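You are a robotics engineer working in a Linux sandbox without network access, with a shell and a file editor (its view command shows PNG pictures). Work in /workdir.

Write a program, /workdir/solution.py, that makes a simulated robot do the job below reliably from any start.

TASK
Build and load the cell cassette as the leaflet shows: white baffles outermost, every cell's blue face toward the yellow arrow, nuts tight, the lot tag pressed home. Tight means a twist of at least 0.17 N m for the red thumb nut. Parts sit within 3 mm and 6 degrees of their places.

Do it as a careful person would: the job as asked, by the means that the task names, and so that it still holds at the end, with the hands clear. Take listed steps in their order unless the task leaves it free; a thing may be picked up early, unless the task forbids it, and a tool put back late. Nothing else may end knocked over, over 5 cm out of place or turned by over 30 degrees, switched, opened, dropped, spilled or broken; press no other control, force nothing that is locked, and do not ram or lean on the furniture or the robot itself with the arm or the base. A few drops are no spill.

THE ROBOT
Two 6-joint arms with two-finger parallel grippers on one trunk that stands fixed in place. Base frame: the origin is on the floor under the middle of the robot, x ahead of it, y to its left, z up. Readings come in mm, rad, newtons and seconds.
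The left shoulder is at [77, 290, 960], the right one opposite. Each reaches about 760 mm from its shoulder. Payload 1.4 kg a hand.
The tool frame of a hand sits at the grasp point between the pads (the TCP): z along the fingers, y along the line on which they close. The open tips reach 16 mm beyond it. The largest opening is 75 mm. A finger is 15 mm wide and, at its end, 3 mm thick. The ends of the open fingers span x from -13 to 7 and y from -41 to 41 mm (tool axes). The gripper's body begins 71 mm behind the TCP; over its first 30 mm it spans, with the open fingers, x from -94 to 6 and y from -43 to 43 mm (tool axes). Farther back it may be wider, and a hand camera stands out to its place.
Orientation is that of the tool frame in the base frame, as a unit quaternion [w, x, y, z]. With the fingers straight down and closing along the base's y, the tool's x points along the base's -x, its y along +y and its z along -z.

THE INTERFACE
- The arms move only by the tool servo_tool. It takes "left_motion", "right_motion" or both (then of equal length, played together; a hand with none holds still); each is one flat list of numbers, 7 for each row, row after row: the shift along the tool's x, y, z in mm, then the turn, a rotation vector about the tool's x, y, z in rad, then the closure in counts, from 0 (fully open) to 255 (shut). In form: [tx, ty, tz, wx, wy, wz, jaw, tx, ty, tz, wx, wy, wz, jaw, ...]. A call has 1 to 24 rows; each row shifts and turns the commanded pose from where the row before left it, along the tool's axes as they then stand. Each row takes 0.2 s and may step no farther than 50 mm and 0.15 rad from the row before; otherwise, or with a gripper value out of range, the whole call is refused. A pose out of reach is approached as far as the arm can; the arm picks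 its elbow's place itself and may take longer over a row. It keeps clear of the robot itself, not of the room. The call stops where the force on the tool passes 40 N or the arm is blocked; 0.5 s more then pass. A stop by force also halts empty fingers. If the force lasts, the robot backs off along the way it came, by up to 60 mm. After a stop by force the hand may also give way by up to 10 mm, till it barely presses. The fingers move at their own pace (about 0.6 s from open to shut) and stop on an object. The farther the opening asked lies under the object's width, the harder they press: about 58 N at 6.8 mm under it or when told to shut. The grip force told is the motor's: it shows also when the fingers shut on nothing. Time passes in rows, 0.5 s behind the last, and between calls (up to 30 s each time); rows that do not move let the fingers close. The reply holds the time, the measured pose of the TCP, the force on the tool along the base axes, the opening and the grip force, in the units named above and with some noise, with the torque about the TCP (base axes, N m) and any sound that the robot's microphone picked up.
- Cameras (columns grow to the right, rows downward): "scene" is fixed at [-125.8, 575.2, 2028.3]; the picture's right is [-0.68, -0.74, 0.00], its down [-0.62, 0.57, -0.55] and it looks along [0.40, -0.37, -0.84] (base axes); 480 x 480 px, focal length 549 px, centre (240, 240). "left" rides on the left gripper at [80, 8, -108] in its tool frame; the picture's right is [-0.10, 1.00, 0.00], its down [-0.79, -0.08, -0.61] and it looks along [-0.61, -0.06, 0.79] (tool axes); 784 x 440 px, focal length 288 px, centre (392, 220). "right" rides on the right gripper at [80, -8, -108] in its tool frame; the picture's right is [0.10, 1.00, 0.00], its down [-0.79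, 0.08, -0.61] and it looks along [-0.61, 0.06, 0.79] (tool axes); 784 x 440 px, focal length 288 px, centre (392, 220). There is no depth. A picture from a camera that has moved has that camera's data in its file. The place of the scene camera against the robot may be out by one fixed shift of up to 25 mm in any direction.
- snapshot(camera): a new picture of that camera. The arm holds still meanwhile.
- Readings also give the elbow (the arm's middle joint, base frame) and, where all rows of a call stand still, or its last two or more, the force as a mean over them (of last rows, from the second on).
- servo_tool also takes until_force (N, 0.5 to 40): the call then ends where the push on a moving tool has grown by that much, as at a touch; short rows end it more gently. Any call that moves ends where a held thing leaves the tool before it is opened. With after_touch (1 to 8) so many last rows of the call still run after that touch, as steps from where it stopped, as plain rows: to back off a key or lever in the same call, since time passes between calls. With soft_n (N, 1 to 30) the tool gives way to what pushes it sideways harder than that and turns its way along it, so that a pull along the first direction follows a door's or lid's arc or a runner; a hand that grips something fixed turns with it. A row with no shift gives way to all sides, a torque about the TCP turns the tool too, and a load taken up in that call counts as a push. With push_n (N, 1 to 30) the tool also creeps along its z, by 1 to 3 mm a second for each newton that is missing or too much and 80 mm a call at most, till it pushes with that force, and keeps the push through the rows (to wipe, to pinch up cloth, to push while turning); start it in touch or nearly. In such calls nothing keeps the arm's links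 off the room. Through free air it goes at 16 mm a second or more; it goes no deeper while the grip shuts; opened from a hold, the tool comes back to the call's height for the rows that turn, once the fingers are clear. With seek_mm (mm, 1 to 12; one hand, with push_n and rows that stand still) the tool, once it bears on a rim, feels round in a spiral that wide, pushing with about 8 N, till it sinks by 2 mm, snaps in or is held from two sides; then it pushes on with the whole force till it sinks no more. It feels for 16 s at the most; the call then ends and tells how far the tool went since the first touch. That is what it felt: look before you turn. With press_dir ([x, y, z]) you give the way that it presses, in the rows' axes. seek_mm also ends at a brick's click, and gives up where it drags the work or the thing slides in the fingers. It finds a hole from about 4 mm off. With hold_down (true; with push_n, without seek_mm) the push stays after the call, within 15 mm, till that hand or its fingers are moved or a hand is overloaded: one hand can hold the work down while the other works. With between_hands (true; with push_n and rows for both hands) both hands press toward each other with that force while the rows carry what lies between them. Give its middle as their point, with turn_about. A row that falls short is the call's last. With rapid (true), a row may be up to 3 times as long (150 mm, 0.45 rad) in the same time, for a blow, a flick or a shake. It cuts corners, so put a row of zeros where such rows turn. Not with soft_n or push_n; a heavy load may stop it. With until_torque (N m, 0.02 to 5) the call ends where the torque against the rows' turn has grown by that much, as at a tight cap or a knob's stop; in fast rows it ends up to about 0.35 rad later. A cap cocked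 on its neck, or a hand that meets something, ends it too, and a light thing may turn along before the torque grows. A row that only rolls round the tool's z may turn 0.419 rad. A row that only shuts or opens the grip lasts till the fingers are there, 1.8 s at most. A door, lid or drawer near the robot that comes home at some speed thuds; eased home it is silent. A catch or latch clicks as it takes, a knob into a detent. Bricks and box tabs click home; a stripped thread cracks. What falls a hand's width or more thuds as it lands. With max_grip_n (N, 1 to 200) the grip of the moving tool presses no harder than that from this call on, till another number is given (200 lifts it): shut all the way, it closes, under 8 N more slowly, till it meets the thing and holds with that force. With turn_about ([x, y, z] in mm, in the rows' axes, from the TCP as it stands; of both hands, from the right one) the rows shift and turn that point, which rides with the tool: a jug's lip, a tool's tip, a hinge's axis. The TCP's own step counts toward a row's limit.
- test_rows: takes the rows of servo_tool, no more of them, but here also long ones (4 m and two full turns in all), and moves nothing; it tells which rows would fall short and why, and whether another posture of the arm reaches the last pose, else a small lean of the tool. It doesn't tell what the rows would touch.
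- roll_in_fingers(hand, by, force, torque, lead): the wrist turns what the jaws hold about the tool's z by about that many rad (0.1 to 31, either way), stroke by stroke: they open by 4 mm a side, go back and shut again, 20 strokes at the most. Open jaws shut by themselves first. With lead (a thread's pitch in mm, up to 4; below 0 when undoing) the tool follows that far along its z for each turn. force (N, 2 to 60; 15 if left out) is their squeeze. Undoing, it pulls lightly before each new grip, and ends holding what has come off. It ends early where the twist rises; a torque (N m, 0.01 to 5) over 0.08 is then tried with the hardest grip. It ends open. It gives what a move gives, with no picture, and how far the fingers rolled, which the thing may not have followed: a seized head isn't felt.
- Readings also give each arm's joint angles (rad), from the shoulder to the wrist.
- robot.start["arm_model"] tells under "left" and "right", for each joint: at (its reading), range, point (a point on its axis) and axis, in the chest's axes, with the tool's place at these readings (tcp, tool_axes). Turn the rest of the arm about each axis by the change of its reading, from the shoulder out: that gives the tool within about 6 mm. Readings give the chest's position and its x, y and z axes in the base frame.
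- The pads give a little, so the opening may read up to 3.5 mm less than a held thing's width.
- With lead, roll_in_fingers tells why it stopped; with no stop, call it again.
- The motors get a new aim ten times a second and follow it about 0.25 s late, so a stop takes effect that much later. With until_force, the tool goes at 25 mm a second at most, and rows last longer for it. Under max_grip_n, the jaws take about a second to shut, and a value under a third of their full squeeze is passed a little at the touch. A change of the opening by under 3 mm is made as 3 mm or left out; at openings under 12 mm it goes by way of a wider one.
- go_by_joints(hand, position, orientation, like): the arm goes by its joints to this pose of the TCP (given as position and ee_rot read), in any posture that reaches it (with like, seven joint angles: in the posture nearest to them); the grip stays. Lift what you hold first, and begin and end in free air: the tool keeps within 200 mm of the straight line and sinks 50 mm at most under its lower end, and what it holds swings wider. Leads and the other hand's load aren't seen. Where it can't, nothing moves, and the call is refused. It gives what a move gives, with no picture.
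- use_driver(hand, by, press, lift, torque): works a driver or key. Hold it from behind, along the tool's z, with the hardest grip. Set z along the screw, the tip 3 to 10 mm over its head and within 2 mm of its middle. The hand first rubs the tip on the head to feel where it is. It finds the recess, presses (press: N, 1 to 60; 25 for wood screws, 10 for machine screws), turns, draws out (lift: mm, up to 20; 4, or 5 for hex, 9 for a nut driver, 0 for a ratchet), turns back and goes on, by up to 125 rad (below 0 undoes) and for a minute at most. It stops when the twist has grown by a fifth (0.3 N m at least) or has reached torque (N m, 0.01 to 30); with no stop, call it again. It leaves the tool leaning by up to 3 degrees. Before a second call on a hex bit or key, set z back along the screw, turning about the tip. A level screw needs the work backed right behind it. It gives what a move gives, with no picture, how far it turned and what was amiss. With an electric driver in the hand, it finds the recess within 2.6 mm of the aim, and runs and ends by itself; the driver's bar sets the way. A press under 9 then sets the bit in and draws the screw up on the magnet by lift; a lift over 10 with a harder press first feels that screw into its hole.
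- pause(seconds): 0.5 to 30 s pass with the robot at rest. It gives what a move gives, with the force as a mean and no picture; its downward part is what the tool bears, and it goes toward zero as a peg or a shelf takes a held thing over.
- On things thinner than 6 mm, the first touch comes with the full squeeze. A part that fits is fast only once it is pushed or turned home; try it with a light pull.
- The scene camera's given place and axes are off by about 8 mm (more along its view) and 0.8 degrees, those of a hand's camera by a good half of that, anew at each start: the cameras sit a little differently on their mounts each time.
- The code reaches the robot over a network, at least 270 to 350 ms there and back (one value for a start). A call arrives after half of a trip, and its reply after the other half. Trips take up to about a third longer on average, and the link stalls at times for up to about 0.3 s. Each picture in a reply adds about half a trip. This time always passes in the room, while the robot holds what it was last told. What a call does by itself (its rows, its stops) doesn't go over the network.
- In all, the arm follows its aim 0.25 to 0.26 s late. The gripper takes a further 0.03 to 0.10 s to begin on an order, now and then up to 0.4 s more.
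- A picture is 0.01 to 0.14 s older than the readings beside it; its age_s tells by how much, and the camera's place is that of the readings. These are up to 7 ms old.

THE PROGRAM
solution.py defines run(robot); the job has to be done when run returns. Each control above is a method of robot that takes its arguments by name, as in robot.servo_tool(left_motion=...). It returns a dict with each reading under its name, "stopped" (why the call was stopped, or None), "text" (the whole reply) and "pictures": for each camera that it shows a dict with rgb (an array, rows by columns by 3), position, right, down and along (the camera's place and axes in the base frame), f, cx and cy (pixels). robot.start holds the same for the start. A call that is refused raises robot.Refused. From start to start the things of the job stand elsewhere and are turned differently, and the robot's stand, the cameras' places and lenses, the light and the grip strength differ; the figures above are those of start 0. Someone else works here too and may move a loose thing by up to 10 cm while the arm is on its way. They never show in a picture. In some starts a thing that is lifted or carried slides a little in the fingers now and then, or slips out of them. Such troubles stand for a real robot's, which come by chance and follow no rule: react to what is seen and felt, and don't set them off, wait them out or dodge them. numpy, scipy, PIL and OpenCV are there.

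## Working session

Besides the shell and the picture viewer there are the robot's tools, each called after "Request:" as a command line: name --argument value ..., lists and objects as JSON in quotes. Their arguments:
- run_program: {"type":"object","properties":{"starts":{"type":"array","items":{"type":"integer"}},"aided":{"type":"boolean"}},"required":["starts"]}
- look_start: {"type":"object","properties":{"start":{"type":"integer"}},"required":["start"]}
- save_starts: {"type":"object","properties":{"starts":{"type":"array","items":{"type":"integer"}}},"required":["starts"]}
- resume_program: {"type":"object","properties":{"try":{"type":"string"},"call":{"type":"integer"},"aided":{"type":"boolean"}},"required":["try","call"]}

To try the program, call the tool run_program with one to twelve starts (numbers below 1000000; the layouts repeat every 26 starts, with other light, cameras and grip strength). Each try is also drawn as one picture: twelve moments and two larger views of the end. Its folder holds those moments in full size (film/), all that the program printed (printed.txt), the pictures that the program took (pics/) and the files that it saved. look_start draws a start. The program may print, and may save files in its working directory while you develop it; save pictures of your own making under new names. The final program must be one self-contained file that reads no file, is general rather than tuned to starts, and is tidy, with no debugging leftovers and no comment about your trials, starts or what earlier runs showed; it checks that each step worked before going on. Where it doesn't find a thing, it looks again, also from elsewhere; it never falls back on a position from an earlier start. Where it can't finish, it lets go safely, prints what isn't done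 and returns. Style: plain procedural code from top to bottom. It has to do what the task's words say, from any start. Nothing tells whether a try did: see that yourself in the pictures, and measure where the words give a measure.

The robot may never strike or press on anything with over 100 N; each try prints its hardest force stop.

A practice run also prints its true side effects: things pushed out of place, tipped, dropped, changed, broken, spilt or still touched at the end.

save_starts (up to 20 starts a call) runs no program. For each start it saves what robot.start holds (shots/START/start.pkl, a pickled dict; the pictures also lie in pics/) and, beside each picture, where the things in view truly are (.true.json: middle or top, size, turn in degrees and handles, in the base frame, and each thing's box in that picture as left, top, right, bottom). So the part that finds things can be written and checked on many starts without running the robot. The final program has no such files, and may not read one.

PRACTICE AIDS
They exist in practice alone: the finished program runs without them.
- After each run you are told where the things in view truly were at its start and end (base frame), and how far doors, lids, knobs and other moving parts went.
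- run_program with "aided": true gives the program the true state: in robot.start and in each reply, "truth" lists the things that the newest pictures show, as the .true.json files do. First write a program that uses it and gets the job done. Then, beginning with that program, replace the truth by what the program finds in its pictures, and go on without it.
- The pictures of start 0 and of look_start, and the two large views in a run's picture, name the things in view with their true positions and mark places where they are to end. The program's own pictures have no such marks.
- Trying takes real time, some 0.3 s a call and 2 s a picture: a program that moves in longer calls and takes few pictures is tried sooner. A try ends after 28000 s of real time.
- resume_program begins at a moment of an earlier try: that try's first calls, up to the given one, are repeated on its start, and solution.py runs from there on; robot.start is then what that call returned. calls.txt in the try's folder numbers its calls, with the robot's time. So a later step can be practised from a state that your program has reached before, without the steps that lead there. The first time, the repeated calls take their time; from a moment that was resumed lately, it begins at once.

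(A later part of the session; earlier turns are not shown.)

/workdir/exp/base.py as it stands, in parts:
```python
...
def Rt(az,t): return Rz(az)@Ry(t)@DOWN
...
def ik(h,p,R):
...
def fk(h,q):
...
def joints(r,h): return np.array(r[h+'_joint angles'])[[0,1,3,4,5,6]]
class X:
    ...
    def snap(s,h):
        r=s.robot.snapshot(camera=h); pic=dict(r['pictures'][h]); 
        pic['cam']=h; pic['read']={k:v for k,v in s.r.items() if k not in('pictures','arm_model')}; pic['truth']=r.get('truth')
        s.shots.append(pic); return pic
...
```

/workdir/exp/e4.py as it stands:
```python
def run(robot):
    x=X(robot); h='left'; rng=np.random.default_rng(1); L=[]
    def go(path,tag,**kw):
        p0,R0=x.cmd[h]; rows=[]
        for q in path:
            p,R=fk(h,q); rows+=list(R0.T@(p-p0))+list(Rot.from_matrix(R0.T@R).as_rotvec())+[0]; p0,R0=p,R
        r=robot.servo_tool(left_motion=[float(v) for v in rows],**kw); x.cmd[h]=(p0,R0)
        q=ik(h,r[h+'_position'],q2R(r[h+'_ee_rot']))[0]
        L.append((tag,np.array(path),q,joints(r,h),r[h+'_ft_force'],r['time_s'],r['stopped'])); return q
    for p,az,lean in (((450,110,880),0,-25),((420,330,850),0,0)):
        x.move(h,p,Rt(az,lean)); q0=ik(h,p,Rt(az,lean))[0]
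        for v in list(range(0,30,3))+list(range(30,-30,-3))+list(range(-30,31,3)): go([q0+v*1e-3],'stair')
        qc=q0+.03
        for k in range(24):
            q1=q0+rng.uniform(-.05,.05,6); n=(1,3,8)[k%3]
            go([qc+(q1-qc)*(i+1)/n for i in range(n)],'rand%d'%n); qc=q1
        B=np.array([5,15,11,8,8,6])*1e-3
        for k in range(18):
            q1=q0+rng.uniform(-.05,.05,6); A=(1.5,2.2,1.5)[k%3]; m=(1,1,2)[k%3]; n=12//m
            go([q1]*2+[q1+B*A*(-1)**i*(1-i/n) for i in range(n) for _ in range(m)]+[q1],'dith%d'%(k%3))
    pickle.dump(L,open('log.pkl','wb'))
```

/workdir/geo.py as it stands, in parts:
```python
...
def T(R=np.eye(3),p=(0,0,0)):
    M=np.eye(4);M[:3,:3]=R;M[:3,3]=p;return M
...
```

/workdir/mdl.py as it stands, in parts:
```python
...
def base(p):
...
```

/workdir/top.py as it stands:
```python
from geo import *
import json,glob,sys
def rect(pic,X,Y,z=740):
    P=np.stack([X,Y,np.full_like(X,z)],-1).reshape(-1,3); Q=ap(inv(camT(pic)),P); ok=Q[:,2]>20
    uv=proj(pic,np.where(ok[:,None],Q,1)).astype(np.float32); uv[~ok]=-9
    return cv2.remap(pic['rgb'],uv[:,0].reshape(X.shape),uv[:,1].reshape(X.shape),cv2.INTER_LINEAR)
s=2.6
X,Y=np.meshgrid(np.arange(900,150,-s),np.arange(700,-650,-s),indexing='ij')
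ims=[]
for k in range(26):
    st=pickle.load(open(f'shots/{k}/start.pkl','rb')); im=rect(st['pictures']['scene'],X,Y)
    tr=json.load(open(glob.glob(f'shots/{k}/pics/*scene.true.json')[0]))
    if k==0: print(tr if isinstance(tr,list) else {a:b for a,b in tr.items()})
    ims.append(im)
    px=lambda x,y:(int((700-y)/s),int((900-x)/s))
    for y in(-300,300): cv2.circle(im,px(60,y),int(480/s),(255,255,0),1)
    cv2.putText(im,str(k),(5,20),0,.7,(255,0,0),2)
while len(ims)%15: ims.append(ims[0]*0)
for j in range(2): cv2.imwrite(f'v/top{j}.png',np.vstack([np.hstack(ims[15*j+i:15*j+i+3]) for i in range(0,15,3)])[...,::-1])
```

```bash
cd /workdir; ls -l --time-style=full-iso runs/010*/printed.txt; cat > t6.py <<'EOF'
import pickle,numpy as np,cv2
np.set_printoptions(precision=1,suppress=True,linewidth=170)
try:
    import matplotlib; matplotlib.use('Agg'); import matplotlib.pyplot as plt
except Exception as e: print(e); plt=None
for s in(0,1):
    L=pickle.load(open(f'runs/010_start{s}/log.pkl','rb'))
    for half in(L[:len(L)//2],L[len(L)//2:]):
        print('start',s)
        E=np.array([l[2]-l[1][-1] for l in half])*1e3; D=np.array([l[2] for l in half]); D=np.r_[D[:1]*0,np.diff(D,axis=0)]*1e3
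        tags=np.array([l[0] for l in half])
        if s==0: print(np.c_[E,D][8:34])
        for t in('rand1','rand3','rand8'):
            k=tags==t
            print(t,'up',np.array([E[k&(D[:,j]>4),j].mean() for j in range(6)]),np.array([E[k&(D[:,j]>4),j].std() for j in range(6)]),'dn',np.array([E[k&(D[:,j]<-4),j].mean() for j in range(6)]),np.array([E[k&(D[:,j]<-4),j].std() for j in range(6)]))
        for t in('dith0','dith1','dith2'): print(t,E[tags==t].mean(0),E[tags==t].std(0))
EOF
python3 t6.py 2>&1 | grep -v -i warn
```

```text
-rw-r--r-- 1 agent agent 951 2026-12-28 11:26:19.874683525 +0000 runs/010_start0/printed.txt
-rw-r--r-- 1 agent agent 951 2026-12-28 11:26:22.355937418 +0000 runs/010_start1/printed.txt
No module named 'matplotlib'
Traceback (most recent call last):
  File "/workdir/t6.py", line 7, in <module>
    L=pickle.load(open(f'runs/010_start{s}/log.pkl','rb'))
                  ~~~~^^^^^^^^^^^^^^^^^^^^^^^^^^^^^^^^^^^
FileNotFoundError: [Errno 2] No such file or directory: 'runs/010_start0/log.pkl'
```

```bash
cd /workdir && python3 - <<'EOF'
s=open('exp/e4.py').read()
s=s.replace("-.05,.05","-.03,.03").replace("p0,R0=x.cmd[h]; rows=[]","p0,R0=x.cmd[h]; rows=[]; qc=ik(h,p0,R0)[0]\n        if abs(path[0]-qc).max()>.04 and tag!='rand1': path=[(path[0]+qc)/2]+path")
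s=s.replace("r=robot.servo_tool(left_motion=[float(v) for v in rows],**kw); x.cmd","try: r=robot.servo_tool(left_motion=[float(v) for v in rows],**kw)\n        except robot.Refused: return\n        x.cmd")
open('exp/e4.py','w').write(s)
EOF
cat exp/base.py exp/e4.py > solution.py
```

```text
(no output)
```

Request:
run_program --starts '[0,1]' --aided true

```text
start 0: the program ran to its end; ended at 340 s after 188 calls; force stops 0; side effects: none; picture: runs/011_start0/film.png
truly, at the start (base frame, mm): cassette base middle [483.0, 70.0, 790.0], turned -96.0 degrees; end plate middle [465.0, 427.0, 781.0], turned -92.0 degrees; side comb middle [423.0, 285.0, 747.0], turned 8.0 degrees; end plate middle [463.0, 373.0, 781.0], turned -92.0 degrees; side comb middle [532.0, 502.0, 747.0], turned -168.0 degrees; baffle plate middle [587.0, -232.0, 780.0], turned -89.0 degrees; half-cut solar cell middle [433.0, -236.0, 780.0], turned -89.0 degrees; half-cut solar cell middle [455.0, -235.0, 780.0], turned -89.0 degrees; half-cut solar cell middle [477.0, -235.0, 780.0], turned -89.0 degrees; half-cut solar cell middle [499.0, -234.0, 780.0], turned -89.0 degrees; half-cut solar cell middle [521.0, -234.0, 780.0], turned -89.0 degrees; half-cut solar cell middle [543.0, -233.0, 780.0], turned -89.0 degrees; half-cut solar cell middle [565.0, -233.0, 780.0], turned -89.0 degrees; baffle plate middle [609.0, -232.0, 780.0], turned -89.0 degrees; locking bar middle [285.0, -7.0, 745.0], turned -87.0 degrees; red thumb nut middle [323.0, -318.0, 747.0], turned -87.0 degrees
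truly, at the end (base frame, mm): cassette base middle [483.0, 70.0, 790.0], turned -96.0 degrees; end plate middle [465.0, 427.0, 781.0], turned -92.0 degrees; side comb middle [423.0, 285.0, 747.0], turned 8.0 degrees; end plate middle [463.0, 373.0, 781.0], turned -92.0 degrees; side comb middle [532.0, 502.0, 747.0], turned -168.0 degrees; baffle plate middle [587.0, -232.0, 780.0], turned -89.0 degrees; half-cut solar cell middle [433.0, -236.0, 780.0], turned -89.0 degrees; half-cut solar cell middle [455.0, -235.0, 780.0], turned -89.0 degrees; half-cut solar cell middle [477.0, -235.0, 780.0], turned -89.0 degrees; half-cut solar cell middle [499.0, -234.0, 780.0], turned -89.0 degrees; half-cut solar cell middle [521.0, -234.0, 780.0], turned -89.0 degrees; half-cut solar cell middle [543.0, -233.0, 780.0], turned -89.0 degrees; half-cut solar cell middle [565.0, -233.0, 780.0], turned -89.0 degrees; baffle plate middle [609.0, -232.0, 780.0], turned -89.0 degrees; locking bar middle [285.0, -7.0, 745.0], turned -87.0 degrees; red thumb nut middle [323.0, -318.0, 747.0], turned -87.0 degrees
l [450. 110. 880.] err [ 0.2 -3.5  6.7] [-0.7 -0.3 -0. ] None 2.3 F [-1.1, 0.4, 0.4] w 75.0 0.1
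l [420. 330. 850.] err [-0.7 -1.5  1.3] [ 0.6 -0.7 -0.1] None 173.4 F [-0.2, -0.2, -0.2] w 75.0 0.0

start 1: the program ran to its end; ended at 337 s after 188 calls; force stops 0; side effects: none; picture: runs/011_start1/film.png
truly, at the start (base frame, mm): cassette base middle [460.0, -27.0, 790.0], turned -88.0 degrees; end plate middle [486.0, 321.0, 781.0], turned -85.0 degrees; side comb middle [433.0, 149.0, 747.0], turned 3.0 degrees; end plate middle [491.0, 268.0, 781.0], turned -85.0 degrees; side comb middle [468.0, 203.0, 747.0], turned -3.0 degrees; baffle plate middle [551.0, -284.0, 780.0], turned -83.0 degrees; half-cut solar cell middle [398.0, -303.0, 780.0], turned -83.0 degrees; half-cut solar cell middle [420.0, -300.0, 780.0], turned -83.0 degrees; half-cut solar cell middle [442.0, -298.0, 780.0], turned -83.0 degrees; half-cut solar cell middle [464.0, -295.0, 780.0], turned -83.0 degrees; half-cut solar cell middle [486.0, -292.0, 780.0], turned -83.0 degrees; half-cut solar cell middle [507.0, -289.0, 780.0], turned -83.0 degrees; half-cut solar cell middle [529.0, -286.0, 780.0], turned -83.0 degrees; baffle plate middle [573.0, -281.0, 780.0], turned -83.0 degrees; locking bar middle [308.0, -42.0, 745.0], turned -92.0 degrees; red thumb nut middle [321.0, -206.0, 747.0], turned -70.0 degrees
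truly, at the end (base frame, mm): cassette base middle [460.0, -27.0, 790.0], turned -88.0 degrees; end plate middle [486.0, 321.0, 781.0], turned -85.0 degrees; side comb middle [433.0, 149.0, 747.0], turned 3.0 degrees; end plate middle [491.0, 268.0, 781.0], turned -85.0 degrees; side comb middle [468.0, 203.0, 747.0], turned -3.0 degrees; baffle plate middle [551.0, -284.0, 780.0], turned -83.0 degrees; half-cut solar cell middle [398.0, -303.0, 780.0], turned -83.0 degrees; half-cut solar cell middle [420.0, -300.0, 780.0], turned -83.0 degrees; half-cut solar cell middle [442.0, -298.0, 780.0], turned -83.0 degrees; half-cut solar cell middle [464.0, -295.0, 780.0], turned -83.0 degrees; half-cut solar cell middle [486.0, -292.0, 780.0], turned -83.0 degrees; half-cut solar cell middle [507.0, -289.0, 780.0], turned -83.0 degrees; half-cut solar cell middle [529.0, -286.0, 780.0], turned -83.0 degrees; baffle plate middle [573.0, -281.0, 780.0], turned -83.0 degrees; locking bar middle [308.0, -42.0, 745.0], turned -92.0 degrees; red thumb nut middle [321.0, -206.0, 747.0], turned -70.0 degrees
l [450. 110. 880.] err [ 0.3 -2.6 10.3] [-0.6 -0.1 -0.3] None 2.4 F [0.4, -0.2, 0.8] w 75.0 0.1
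l [420. 330. 850.] err [ 0.7 -2.6  0.2] [ 0.3 -0.2  0. ] None 171.9 F [-2.2, -0.8, 0.3] w 75.0 0.1
```

```bash
cd /workdir; sed -i 's/010_start/011_start/; s/for half in(L\[:len(L)\/\/2\],L\[len(L)\/\/2:\]):/cut=[i for i in range(1,len(L)) if L[i][0]=="stair" and L[i-1][0]!="stair"][0]\n    for half in(L[:cut],L[cut:]):/' t6.py; python3 t6.py 2>&1 | grep -v -i warn
```

```text
  print(t,'up',np.array([E[k&(D[:,j]>4),j].mean() for j in range(6)]),np.array([E[k&(D[:,j]>4),j].std() for j in range(6)]),'dn',np.array([E[k&(D[:,j]<-4),j].mean() for j in range(6)]),np.array([E[k&(D[:,j]<-4),j].std() for j in range(6)]))
  ret = ret.dtype.type(ret / rcount)
  ret = _var(a, axis=axis, dtype=dtype, out=out, ddof=ddof,
  arrmean = um.true_divide(arrmean, div, out=arrmean,
  ret = ret.dtype.type(ret / rcount)
No module named 'matplotlib'
start 0
[[ -6.  -13.9   0.3  -9.3  -7.7  -7.9   3.3   1.8   4.1   2.6   7.8   0.8]
 [ -6.5 -13.8  -0.7 -12.7 -10.2  -9.9   2.5   3.1   2.   -0.4   0.5   0.9]
 [ -7.2 -13.4   0.  -11.6 -10.3  -5.9   2.2   3.3   3.7   4.1   2.9   7.1]
 [ -3.6  -8.5   2.3   1.2  -4.2  -3.6   0.6   1.9  -0.7   9.8   3.1  -0.7]
 [ -2.8  -6.3   6.9   0.5  -2.4  -0.8  -2.1  -0.8   1.6  -3.7  -1.2  -0.2]
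 [ -2.4  -5.4  12.   -0.   -0.9  -0.6  -2.6  -2.1   2.1  -3.5  -1.5  -2.8]
 [  0.8  -1.   10.1   3.1   4.3   3.9   0.1   1.4  -4.9   0.1   2.1   1.5]
 [  2.7   0.8  12.    5.    5.4   1.7  -1.1  -1.2  -1.1  -1.1  -1.9  -5.2]
 [  4.2   5.3  10.1   6.4   8.4   4.6  -1.5   1.5  -4.8  -1.6   0.   -0.1]
 [  5.5   6.4  11.    5.9  10.    5.3  -1.7  -2.   -2.1  -3.5  -1.4  -2.3]
 [  3.4   9.3   8.    6.8   6.    3.6  -5.   -0.   -6.   -2.1  -7.   -4.7]
 [  4.    8.9  13.9   1.6   6.    5.8  -2.4  -3.4   2.9  -8.2  -3.   -0.8]
 [  5.5  12.9   2.3   8.2   7.9   2.4  -1.5   1.  -14.6   3.6  -1.1  -6.4]
 [  4.6  15.3   3.9   7.5   8.4   5.4  -4.   -0.5  -1.5  -3.7  -2.5  -0. ]
 [  3.7  17.3   2.1   9.4   7.3   8.7  -3.9  -1.   -4.8  -1.2  -4.1   0.3]
 [  5.9  14.7   5.4   5.9   9.7   3.6  -0.8  -5.7   0.3  -6.5  -0.6  -8.1]
 [  5.7  11.3  11.3   4.    9.1   5.4  -3.2  -6.4   2.9  -4.9  -3.6  -1.2]
 [  3.9   9.9   8.4   3.7   2.6   2.   -4.9  -4.4  -5.9  -3.3  -9.4  -6.3]
 [  7.4  13.3   8.    6.7   9.9   6.4   0.5   0.4  -3.4   0.1   4.2   1.4]
 [  8.9  13.9   4.5   9.2  12.6   9.2  -1.4  -2.4  -6.5  -0.5  -0.2  -0.3]
 [  4.8  11.3   7.3   5.7   3.7   2.3  -7.2  -5.6  -0.2  -6.6 -11.9  -9.8]
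 [  6.2  12.4   2.4   5.5   7.9   4.3  -1.6  -2.   -7.9  -3.1   1.2  -1. ]
 [  3.4  14.2   6.4   5.6   4.    7.   -5.8  -1.2   1.   -2.9  -6.9  -0.3]
 [  2.7  12.    3.1   1.1   4.7   5.3   2.3   0.8  -0.3  -1.6   3.7   1.3]
 [  1.9   9.2  -0.8  -1.8   0.5   2.7   2.2   0.1  -0.9   0.1  -1.3   0.4]
 [ -2.1   6.5  -3.7  -3.1  -3.9  -0.8  -1.    0.4   0.    1.7  -1.4  -0.5]]
rand1 up [-4.5  nan -3.9 -4.2 -2.1 -4.3] [0.6 nan 0.  0.  1.9 1.9] dn [ 6.1 17.6 14.6  2.8  6.9  5. ] [2.2 3.4 2.5 1.7 0.4 3.4]
rand3 up [-3.1 -9.9  0.4 -8.1 -6.  -1.7] [1.  1.8 2.7 4.2 1.  3.6] dn [ 7.4 11.8 11.4  5.  11.6  8.5] [1.  1.5 0.  0.  0.  1.1]
rand8 up [ -3.4 -10.4   3.5  -7.6  -7.4   nan] [0.  2.2 7.  3.6 0.  nan] dn [ 5.9 14.5  5.5  0.8  7.3  4.1] [1.2 0.1 0.  0.  3.  3.9]
dith0 [ 2.7  5.3  2.6 -0.5  3.   2.7] [1.5 2.2 2.4 2.9 1.  1. ]
dith1 [ 2.8  4.8  1.1 -2.8  2.7  2.5] [1.6 2.1 2.9 1.2 1.3 0.9]
dith2 [ 3.7  7.7  2.3 -3.3  4.   3.1] [0.7 1.8 2.  1.7 1.2 1.3]
start 0
[[ -1.7 -10.5   2.2 -10.7  -3.3   0.9   3.    3.9   6.4   3.5   4.6   3.2]
 [  0.3  -9.9  -3.9  -8.2  -2.3   3.    4.9   3.6  -3.1   5.5   4.    5.1]
 [ -3.2 -11.7  -2.5  -8.7  -6.8  -2.4  -0.4   1.2   4.4   2.5  -1.5  -2.4]
 [  0.1  -5.2   0.1  -4.8  -3.7   2.9   0.3   3.5  -0.4   1.    0.1   2.3]
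 [  0.9  -1.6   1.1  -2.4  -0.7   3.7  -2.2   0.6  -2.   -0.7   0.1  -2.2]
 [  4.2   0.3   3.7  -0.    4.2   7.1   0.3  -1.1  -0.4  -0.6   1.9   0.4]
 [  6.    2.9   6.2  -2.2   7.    8.8  -1.2  -0.4  -0.5  -5.2  -0.2  -1.3]
 [  5.8   5.    8.8  -3.8   7.8  10.4  -3.3  -0.9  -0.5  -4.6  -2.2  -1.4]
 [  7.7   6.2  12.9  -4.1   8.7  12.2  -1.1  -1.8   1.1  -3.2  -2.1  -1.2]
 [  8.    9.5  11.   -0.4   9.6  12.5  -2.7   0.3  -4.9   0.7  -2.1  -2.8]
 [  9.4  10.2  12.4  -5.5  12.   15.7  -1.6  -2.3  -1.6  -8.1  -0.6   0.3]
 [  7.5  14.1  13.   -0.7   9.2  13.7  -4.9   0.9  -2.4   1.8  -5.8  -5. ]
 [  9.2  14.1  12.8  -1.7  13.7   9.3  -1.3  -3.   -3.2  -4.    1.5  -7.4]
 [  8.7  13.8  13.2  -4.5  11.9   8.7  -3.5  -3.3  -2.6  -5.8  -4.7  -3.6]
 [  8.8  15.9  12.2  -2.5  12.5  10.8  -2.9  -0.9  -4.   -1.   -2.4  -0.9]
 [  7.6  14.8  11.   -3.   10.7  11.6  -4.2  -4.   -4.2  -3.5  -4.8  -2.2]
 [  9.3  17.4   9.3   1.   15.4  13.3  -1.3  -0.4  -4.7   1.    1.7  -1.3]
 [  8.7  15.9  12.9  -3.6  11.4  12.7  -3.6  -4.5   0.6  -7.6  -7.   -3.6]
 [  7.5  14.7   9.9  -2.    9.4  13.7  -4.1  -4.2  -6.1  -1.4  -5.   -2. ]
 [  9.5  16.5   8.5   0.7  11.7   7.7  -1.   -1.3  -4.3  -0.3  -0.7  -9. ]
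 [ 10.2  19.    9.3   2.5  14.3  10.4  -2.3  -0.5  -2.3  -1.2  -0.4  -0.3]
 [  9.3  17.6   7.7   2.9  12.2  11.7  -3.9  -4.4  -4.6  -2.6  -5.2  -1.7]
 [ 11.1  19.3   2.    3.6  16.1  17.5  -1.2  -1.3  -8.7  -2.3   0.9   2.9]
 [  8.8  10.7   2.5  -5.3  12.3  11.4   0.8  -5.6   3.5  -5.8  -0.8  -3.2]
 [  4.8   7.    2.8 -10.8   9.3   9.4  -1.   -0.8   3.3  -2.5  -0.    1. ]
 [  2.3   6.1  -0.6  -7.4   5.    4.9   0.5   2.1  -0.4   6.4  -1.3  -1.5]]
rand1 up [ -3.2 -16.3  -2.5 -16.   -4.1  -1.7] [0.9 0.  5.1 0.  3.2 2.2] dn [11.8  8.4 16.3 -0.6 10.6  8.9] [0.7 5.2 6.1 3.5 2.1 2.8]
rand3 up [ -4.5 -11.8  -6.1  -9.1  -2.2   1.1] [0.  5.  0.8 3.9 2.4 0.8] dn [ 8.5 12.5 11.   0.1 10.2 10.1] [1.4 0.  7.  3.1 2.5 1.4]
rand8 up [-3.   7.6 -3.6 -8.8 -4.4 -2.4] [1.  0.  2.5 6.4 1.8 1.6] dn [ 8.2 16.7  3.8  1.9  7.7 10.3] [1.2 2.5 3.5 3.1 0.  2. ]
dith0 [ 3.3  3.   5.3 -6.1  2.6  3.3] [1.6 2.8 3.3 3.2 1.5 2.4]
dith1 [ 3.1  1.4  7.4 -5.5  2.6  4.2] [0.8 2.4 2.  3.5 1.1 1.7]
dith2 [ 3.9  3.7  6.  -7.5  2.1  4.5] [1.5 2.2 2.8 1.8 1.2 0.8]
start 1
rand1 up [-4.7  nan -0.8 -7.4 -7.5 -2.1] [0.6 nan 0.  0.  1.9 2.6] dn [ 5.3 19.1  6.5  4.   6.6  9.6] [2.  1.2 6.9 6.6 1.  0.1]
rand3 up [ -3.1  -6.6  -1.6 -10.7  -8.   -3.2] [1.  0.3 3.2 2.  1.8 1.9] dn [ 4.1 19.3  3.9  0.9  8.4  7.4] [ 0.7  1.8  0.  13.7  0.   2.4]
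rand8 up [ -5.4 -10.    1.8  -4.3  -9.2   nan] [0.  0.7 5.8 4.  0.  nan] dn [ 4.5 15.2 13.7 -1.9  5.4  5.5] [1.8 2.2 0.  0.  1.8 2.6]
dith0 [ 2.6  5.9  1.8 -2.3  0.7  3.2] [1.9 1.9 4.2 2.3 1.9 1.6]
dith1 [ 1.8  4.6 -1.   0.   1.3  3.5] [1.4 1.5 3.3 3.3 1.4 2.4]
dith2 [ 2.8  7.7 -1.5  0.2  1.8  3.3] [1.9 2.6 3.3 1.4 0.3 0.6]
start 1
rand1 up [ -3.9 -15.2   3.  -18.1  -4.7  -0.8] [1.8 0.  8.5 0.  0.6 0.2] dn [ 8.1 10.2 12.4  3.9  8.7  6.7] [1.8 0.  2.  1.4 1.5 0.7]
rand3 up [ -0.1  -5.9 -13.8  -6.8  -3.3  -3.2] [0.  2.2 0.  4.1 2.  0. ] dn [ 5.8 18.2  7.1  7.5  6.9  9.7] [1.3 0.5 3.6 0.  2.5 3.8]
rand8 up [-1.4  nan -3.5 -8.6 -6.2 -2.2] [1.3 nan 5.7 6.2 2.  4.3] dn [ 6.1 19.9  7.   2.2  9.8  8.3] [1.5 2.2 2.4 0.1 0.  2.2]
dith0 [ 1.9  7.3  2.2 -3.1 -0.3  2.1] [1.4 2.3 2.3 2.8 0.6 2.9]
dith1 [ 1.3  4.2  3.8 -3.5  0.   2.8] [1.2 3.9 2.8 1.4 1.7 2.4]
dith2 [ 1.9  8.6  5.1 -7.9 -0.9  2.2] [1.2 5.6 5.5 3.  1.5 1.3]
```

```bash
cd /workdir; cat > t6.py <<'EOF'
exec(open('exp/base.py').read())
import warnings; warnings.simplefilter('ignore')
np.set_printoptions(precision=1,suppress=True,linewidth=170)
for s in(0,1):
    L=pickle.load(open(f'runs/011_start{s}/log.pkl','rb'))
    cut=[i for i in range(1,len(L)) if L[i][0]=="stair" and L[i-1][0]!="stair"][0]
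    for half in(L[:cut],L[cut:]):
        print('start',s)
        E=np.array([l[3]-l[1][-1] for l in half])*1e3; D=np.array([l[3] for l in half]); D=np.r_[D[:1]*0,np.diff(D,axis=0)]*1e3
        P=np.array([fk('left',l[2])[0]-fk('left',l[3])[0] for l in half]); print('pos vs joints',P.mean(0),P.std(0))
        Pe=np.array([fk('left',l[2])[0]-fk('left',l[1][-1])[0] for l in half])
        tags=np.array([l[0] for l in half])
        if s==0 and half[0] is L[0]: print(np.c_[E,D,Pe][5:40])
        k=np.char.startswith(tags,'rand')
        print('up',np.array([E[k&(D[:,j]>3),j].mean() for j in range(6)]),np.array([E[k&(D[:,j]>3),j].std() for j in range(6)]),'dn',np.array([E[k&(D[:,j]<-3),j].mean() for j in range(6)]),np.array([E[k&(D[:,j]<-3),j].std() for j in range(6)]))
        for t in('dith0','dith1','dith2'): print(t,E[tags==t].mean(0),E[tags==t].std(0),Pe[tags==t].std(0))
EOF
python3 t6.py
```

```text
start 0
pos vs joints [ 0.  0. -0.] [0.3 0.3 0.3]
[[ -5.1 -13.2  -2.6  -5.7  -7.5  -5.6   0.    4.    2.    2.    2.    2.    3.5  -0.7   6. ]
 [ -7.1 -13.2  -3.6  -8.7 -10.5  -8.6   1.    3.    2.    0.    0.    0.    4.4  -1.1   6.8]
 [ -6.1 -12.2  -1.6  -8.7 -12.5  -4.6   4.    4.    5.    3.    1.    7.    3.4  -1.    5.6]
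 [ -6.1 -14.2   0.4  -9.7  -8.5  -7.6   3.    1.    5.    2.    7.    0.    3.6  -0.2   5.8]
 [ -7.1 -13.2  -2.6 -10.7 -11.5 -10.6   2.    4.    0.    2.    0.    0.    4.5  -0.9   6. ]
 [ -6.1 -13.2  -0.6 -12.7 -10.5  -7.6   4.    3.    5.    1.    4.    6.    4.2  -0.6   5.6]
 [ -3.1 -10.2   2.4   1.3  -5.5  -4.6   0.    0.    0.   11.    2.    0.    0.2   1.    2.6]
 [ -2.1  -7.2   7.4   0.3  -2.5  -1.6  -2.    0.    2.   -4.    0.    0.   -1.2   1.6   0.6]
 [ -3.1  -4.2   8.4   3.3   0.5   1.4  -4.    0.   -2.    0.    0.    0.   -2.6   2.4  -1.1]
 [ -0.1  -1.2  10.4   3.3   3.5   4.4   0.    0.   -1.   -3.    0.    0.   -3.3   2.1  -2.5]
 [  1.9   1.8  11.4   6.3   4.5   1.4  -1.    0.   -2.    0.   -2.   -6.   -4.6   2.2  -3.8]
 [  4.9   3.8  12.4   4.3   7.5   4.4   0.   -1.   -2.   -5.    0.    0.   -4.8   2.   -5.2]
 [  5.9   6.8  10.4   7.3   8.5   7.4  -2.    0.   -5.    0.   -2.    0.   -5.2   1.8  -5.8]
 [  3.9   7.8   8.4   6.3   4.5   3.4  -5.   -2.   -5.   -4.   -7.   -7.   -4.6   1.8  -6.3]
 [  2.9  10.8   9.4   4.3   5.5   6.4  -4.    0.   -2.   -5.   -2.    0.   -5.3   1.8  -7.7]
 [  5.9  13.8   2.4   7.3   7.5   3.4   0.    0.  -10.    0.   -1.   -6.   -3.8   0.7  -6.3]
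 [  3.9  14.8   3.4   8.3   8.5   5.4  -5.   -2.   -2.   -2.   -2.   -1.   -4.    1.2  -7.8]
 [  2.9  14.8   6.4   6.3   6.5   6.4  -4.   -3.    0.   -5.   -5.   -2.   -3.9   1.2  -8.2]
 [  5.9  13.8   7.4   4.3   9.5   4.4   0.   -4.   -2.   -5.    0.   -5.   -4.2   0.9  -7.9]
 [  5.9  11.8  10.4   5.3   8.5   5.4  -3.   -5.    0.   -2.   -4.   -2.   -5.2   1.3  -8.3]
 [  4.9  11.8   6.4   4.3   3.5   3.4  -4.   -3.   -7.   -4.   -8.   -5.   -4.2   0.7  -6.9]
 [  6.9  14.8   7.4   7.3   7.5   6.4  -1.    0.   -2.    0.    1.    0.   -5.1   0.5  -8.4]
 [  7.9  11.8   7.4   7.3  10.5   7.4  -2.   -6.   -3.   -3.    0.   -2.   -4.8  -0.1  -7.7]
 [  5.9  11.8   8.4   5.3   5.5   3.4  -5.   -3.   -2.   -5.   -8.   -7.   -4.5   0.4  -7.4]
 [  6.9  12.8   2.4   6.3   8.5   4.4  -2.   -2.   -9.   -2.    0.   -2.   -3.1  -0.3  -6.4]
 [  4.9  13.8   5.4   5.3   5.5   5.4  -5.   -2.    0.   -4.   -6.   -2.   -4.1   0.7  -8.5]
 [  1.9  10.8   2.4   1.3   4.5   4.4   0.    0.    0.   -1.    2.    2.   -1.9   0.2  -6.2]
 [  1.9   7.8  -0.6  -1.7  -0.5   1.4   3.    0.    0.    0.   -2.    0.   -0.3  -0.9  -3.5]
 [ -1.1   6.8  -3.6  -3.7  -3.5  -1.6   0.    2.    0.    1.    0.    0.    1.4  -0.4  -1.4]
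 [ -2.1   3.8  -2.6  -2.7  -6.5  -2.6   2.    0.    4.    4.    0.    2.    1.7  -0.7  -0.1]
 [ -5.1   0.8  -0.6  -5.7  -9.5  -5.6   0.    0.    5.    0.    0.    0.    2.1  -0.1   0.4]
 [ -5.1  -2.2  -1.6   0.3  -3.5  -3.6   3.    0.    2.    9.    9.    5.    1.4   0.9   1.6]
 [ -6.1  -5.2  -2.6  -2.7  -6.5  -6.6   2.    0.    2.    0.    0.    0.    2.2   0.6   2.8]
 [ -7.1  -6.2  -4.6  -4.7  -9.5  -9.6   2.    2.    1.    1.    0.    0.    3.4   0.    4.6]
 [ -7.1  -9.2  -5.6  -1.7  -8.5  -5.6   3.    0.    2.    6.    4.    7.    2.8   0.2   4.9]]
up [ -3.  -10.8   2.7  -5.6  -5.1  -3.2] [3.3 1.9 6.6 4.6 2.5 2. ] dn [ 5.9  9.8 12.4  1.7  7.8  3.9] [1.9 9.3 4.6 2.6 2.5 3.8]
dith0 [ 2.8  5.6  2.  -0.8  2.9  3.2] [1.6 2.1 2.5 2.  1.7 1.6] [0.6 0.8 1. ]
dith1 [ 2.9  4.6  0.9 -2.8  2.2  2.3] [1.5 2.  3.  1.2 1.8 0.7] [0.8 0.6 0.4]
dith2 [ 3.8  7.8  2.7 -4.   3.6  2.8] [0.9 2.3 2.1 1.8 1.1 0.8] [0.6 0.6 0.6]
start 0
pos vs joints [-0.  -0.1 -0. ] [0.3 0.2 0.2]
up [-3.4 -8.3 -3.1 -8.9 -3.6 -1.1] [1.1 7.8 3.6 4.6 2.6 2.5] dn [ 9.2 13.7  9.4 -0.4  9.5 10. ] [2.1 4.4 5.8 3.1 2.9 2.3]
dith0 [ 3.2  3.2  5.1 -5.7  2.3  3.7] [1.2 2.6 1.9 2.3 1.3 1.6] [0.7 0.5 0.9]
dith1 [ 3.3  1.9  7.4 -5.1  2.8  3.7] [1.1 2.2 1.4 2.4 1.2 1.4] [0.6 0.4 0.8]
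dith2 [ 3.8  3.6  5.8 -7.9  1.5  3.7] [1.1 1.9 2.1 2.9 1.1 1. ] [0.9 0.6 0.8]
start 1
pos vs joints [ 0. -0.  0.] [0.2 0.3 0.3]
up [-4.5 -9.   0.2 -7.4 -8.2 -1.8] [1.  1.9 4.9 4.5 1.9 2. ] dn [ 5.3 18.6  8.1  2.8  6.5  5.4] [1.9 2.2 6.  9.2 1.3 4. ]
dith0 [ 2.5  5.7  2.  -2.8  0.5  3.5] [2.1 1.3 3.8 1.3 1.9 1.7] [0.8 0.9 1.2]
dith1 [ 1.6  4.5  0.1 -1.1  1.   3.6] [1.5 1.7 3.1 2.7 0.7 2. ] [0.6 0.9 0.9]
dith2 [ 2.8  7.4 -1.6  0.2  0.9  2.8] [1.8 3.2 3.7 1.6 0.7 0.6] [0.7 0.9 0.4]
start 1
pos vs joints [ 0.  -0.  -0.1] [0.3 0.3 0.2]
up [-3.  -8.3 -6.3 -8.1 -3.9 -1.1] [2.1 3.1 5.6 5.4 2.9 3. ] dn [ 6.4 16.8  9.1  3.1  8.3  8.9] [1.6 3.5 4.  2.7 2.  3. ]
dith0 [ 2.   6.9  3.5 -4.  -0.   2.2] [1.4 2.3 2.1 2.9 1.7 2.8] [0.7 0.5 1.2]
dith1 [ 1.3  4.4  3.9 -3.2  0.3  3.1] [1.4 4.8 2.9 2.1 1.3 2.8] [1.  0.5 1.4]
dith2 [ 2.   8.6  4.8 -7.1 -1.3  1.6] [1.  5.1 4.9 2.8 0.9 1.7] [1.  0.4 0.9]
```

```bash
cd /workdir
cat > t7.py <<'EOF'
exec(open('exp/base.py').read())
def jac(h,q):
    p,R=fk(h,q); J=np.zeros((6,6))
    for j in range(6):
        p2,R2=fk(h,q+1e-5*np.eye(6)[j]); J[:,j]=np.r_[(p2-p)/1000,Rot.from_matrix(R2@R.T).as_rotvec()]/1e-5
    return J
for run in('005','006','007'):
  try: log=pickle.load(open(f'runs/{run}_start0/log.pkl','rb'))[0]
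  except Exception as e: print(run,e); continue
  A=[];B=[]
  for h,p,R,r in log:
    if r['stopped'] or h!='left': continue
    q=joints(r,h); qc,D=ik(h,p,R)
    if D>505 or abs(q-qc).max()>.08: continue
    A.append(q-qc); B.append(jac(h,q).T@np.r_[r[h+'_ft_force'],r[h+'_moment']])
  A=np.array(A);B=np.array(B)
  print(run,len(A),[np.polyfit(A[:,j],B[:,j],1).round(2) for j in range(6)],[np.corrcoef(A[:,j],B[:,j])[0,1].round(2) for j in range(6)],abs(A).max(0))
for p,az,l in(((270,80,960),-10,0),((270,330,980),0,0),((330,520,960),-25,0),((480,200,950),-10,-25),((200,500,1000),20,0)): print(p,ik('left',p,Rt(az,l)))
st=pickle.load(open('shots/0/start.pkl','rb')); print([j['range'] for j in st['arm_model']['left']['joints']] if 'joints' in st['arm_model']['left'] else st['arm_model']['left'])
for k in range(0,26,2):
    st=pickle.load(open(f'shots/{k}/start.pkl','rb')); print(k,st['left_position'],st['right_position'],st['chest position'],st['pictures']['left']['f'],st['pictures']['right']['f'],st['pictures']['left']['cx'])
EOF
python3 t7.py
```

```text
005 [Errno 2] No such file or directory: 'runs/005_start0/log.pkl'
006 127 [array([13.06,  0.01]), array([5.62, 0.03]), array([20.25, -0.11]), array([ 2.02, -0.04]), array([ 4.09, -0.  ]), array([1.76, 0.01])] [np.float64(0.16), np.float64(0.19), np.float64(0.33), np.float64(0.04), np.float64(0.17), np.float64(0.17)] [0.008 0.02  0.018 0.018 0.013 0.012]
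007 54 [array([61.37, -0.01]), array([ 8.76, -0.03]), array([33.59, -0.1 ]), array([3.14, 0.11]), array([10.16,  0.02]), array([ 5.96, -0.  ])] [np.float64(0.91), np.float64(0.26), np.float64(0.7), np.float64(0.09), np.float64(0.87), np.float64(0.71)] [0.041 0.025 0.025 0.026 0.063 0.029]
(270, 80, 960) (array([0.732, 0.264, 1.605, 1.273, 1.571, 0.558]), np.float64(400.6467628811028))
(270, 330, 980) (array([-0.118, -0.062,  1.886,  1.318,  1.571, -0.118]), np.float64(351.2000417076683))
(330, 520, 960) (array([-0.576,  0.378,  1.453,  1.31 ,  1.571, -1.013]), np.float64(424.20390009029427))
(480, 200, 950) (array([0.238, 0.383, 1.502, 0.822, 1.598, 0.058]), np.float64(416.98931529355644))
(200, 500, 1000) (array([-0.87 ,  0.036,  1.709,  1.396,  1.571, -0.521]), np.float64(383.20810667150334))
{'at': [0.5421, 0.27454, 0.0, 1.43623, 1.41459, 1.56067, 0.54035], 'range': [[-2.58309, 3.01942], [-1.53589, 2.05949], [0.0, 0.0], [0.03491, 3.05433], [-1.53589, 1.53589], [0.03491, 3.10669], [-2.05949, 2.05949]], 'point': [[60.0, 300.0, -40.9], [77.1, 289.7, 0.0], [77.1, 289.7, 0.0], [138.4, 252.7, 254.1], [353.4, 123.2, 279.3], [388.3, 102.3, 206.0], [354.7, 122.0, 170.1]], 'axis': [[0.0, 0.0, -1.0], [0.516, 0.8566, 0.0], [0.0, 0.0, 0.0], [0.516, 0.8566, 0.0], [0.516, 0.8566, 0.0], [0.8565, -0.5159, 0.0162], [-0.0086, 0.017, 0.9998]], 'slides': [False, False, False, False, False, False, False], 'tcp': [311.9, 119.9, 38.7], 'tool_axes': [[-1.0, 0.0018, -0.0087], [0.002, 0.9999, -0.017], [0.0086, -0.017, -0.9998]]}
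0 [312.1, 119.9, 998.6] [261.9, -466.6, 996.7] [-0.0, 0.0, 959.9] 288.2 288.2 392.0
2 [258.7, 88.3, 997.2] [250.4, -476.7, 996.1] [0.1, 0.0, 960.2] 288.2 288.2 392.0
4 [321.5, 230.0, 995.6] [280.9, -441.1, 994.7] [-0.0, -0.1, 960.0] 288.2 288.2 392.0
6 [270.8, 13.4, 998.0] [312.9, -240.5, 995.8] [-0.1, -0.0, 960.0] 288.2 288.2 392.0
8 [281.9, 436.8, 995.3] [239.8, -482.9, 1030.2] [-0.0, 0.0, 960.0] 288.2 288.2 392.0
10 [275.1, 445.4, 994.6] [247.3, -476.4, 1022.9] [0.1, 0.3, 960.0] 288.2 288.2 392.0
12 [249.8, 109.0, 1022.9] [265.0, -461.1, 994.9] [0.1, 0.0, 960.0] 288.2 288.2 392.0
14 [289.7, 418.4, 995.0] [224.2, -497.1, 1023.6] [-0.1, 0.2, 959.9] 288.2 288.2 392.0
16 [289.9, 418.7, 994.7] [221.4, -492.4, 1032.2] [0.1, -0.1, 960.0] 288.2 288.2 392.0
18 [304.1, 387.7, 995.8] [325.2, -299.9, 997.7] [0.0, -0.0, 959.9] 288.2 288.2 392.0
20 [269.7, 448.3, 990.7] [251.2, -472.1, 1015.7] [-0.2, -0.1, 959.9] 288.2 288.2 392.0
22 [261.5, 461.1, 993.8] [264.8, -464.7, 994.6] [-0.1, -0.1, 960.1] 288.2 288.2 392.0
24 [262.4, 80.8, 997.2] [238.0, -491.4, 995.5] [-0.1, 0.1, 960.2] 288.2 288.2 392.0
```

```bash
cd /workdir; cat > exp/e5.py <<'EOF'
def run(robot):
    x=X(robot); out=[]
    def go(T,jaw):
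        Q0={h:ik(h,*x.cmd[h])[0] for h in T}; n=int(max(abs(T[h]-Q0[h]).max() for h in T)/.055)+2; rows={h:[] for h in T}
        for h in T:
            p0,R0=x.cmd[h]
            for i in range(n):
                p,R=fk(h,Q0[h]+(T[h]-Q0[h])*(i+1)/n); rows[h].append([float(v) for v in list(R0.T@(p-p0))+list(Rot.from_matrix(R0.T@R).as_rotvec())+[jaw]]); p0,R0=p,R
            x.cmd[h]=(p0,R0)
        for k in range(0,n,24): x.r=robot.servo_tool(**{h+'_motion':sum(rows[h][k:k+24],[]) for h in T})
        if x.r['stopped']: print(x.r['stopped'])
    def q(h,p,az,l):
        s=1 if h=='left' else -1
        return ik(h,(p[0],s*p[1],p[2]),Rt(s*az,l))[0]
    P=[((330,520,960),-25,0),((270,330,980),0,0),((270,80,960),-10,0),((480,200,950),-10,-25)]
    go({h:q(h,*P[0]) for h in('left','right')},255)
    for h in('left','right'):
        for i,p in enumerate(P):
            if i: go({h:q(h,*p)},255)
            x.snap(h)
        if h=='left': go({h:q(h,*P[0])},255)
    pickle.dump(x.shots,open('log.pkl','wb'))
EOF
cat exp/base.py exp/e5.py > solution.py
```

```text
(no output)
```

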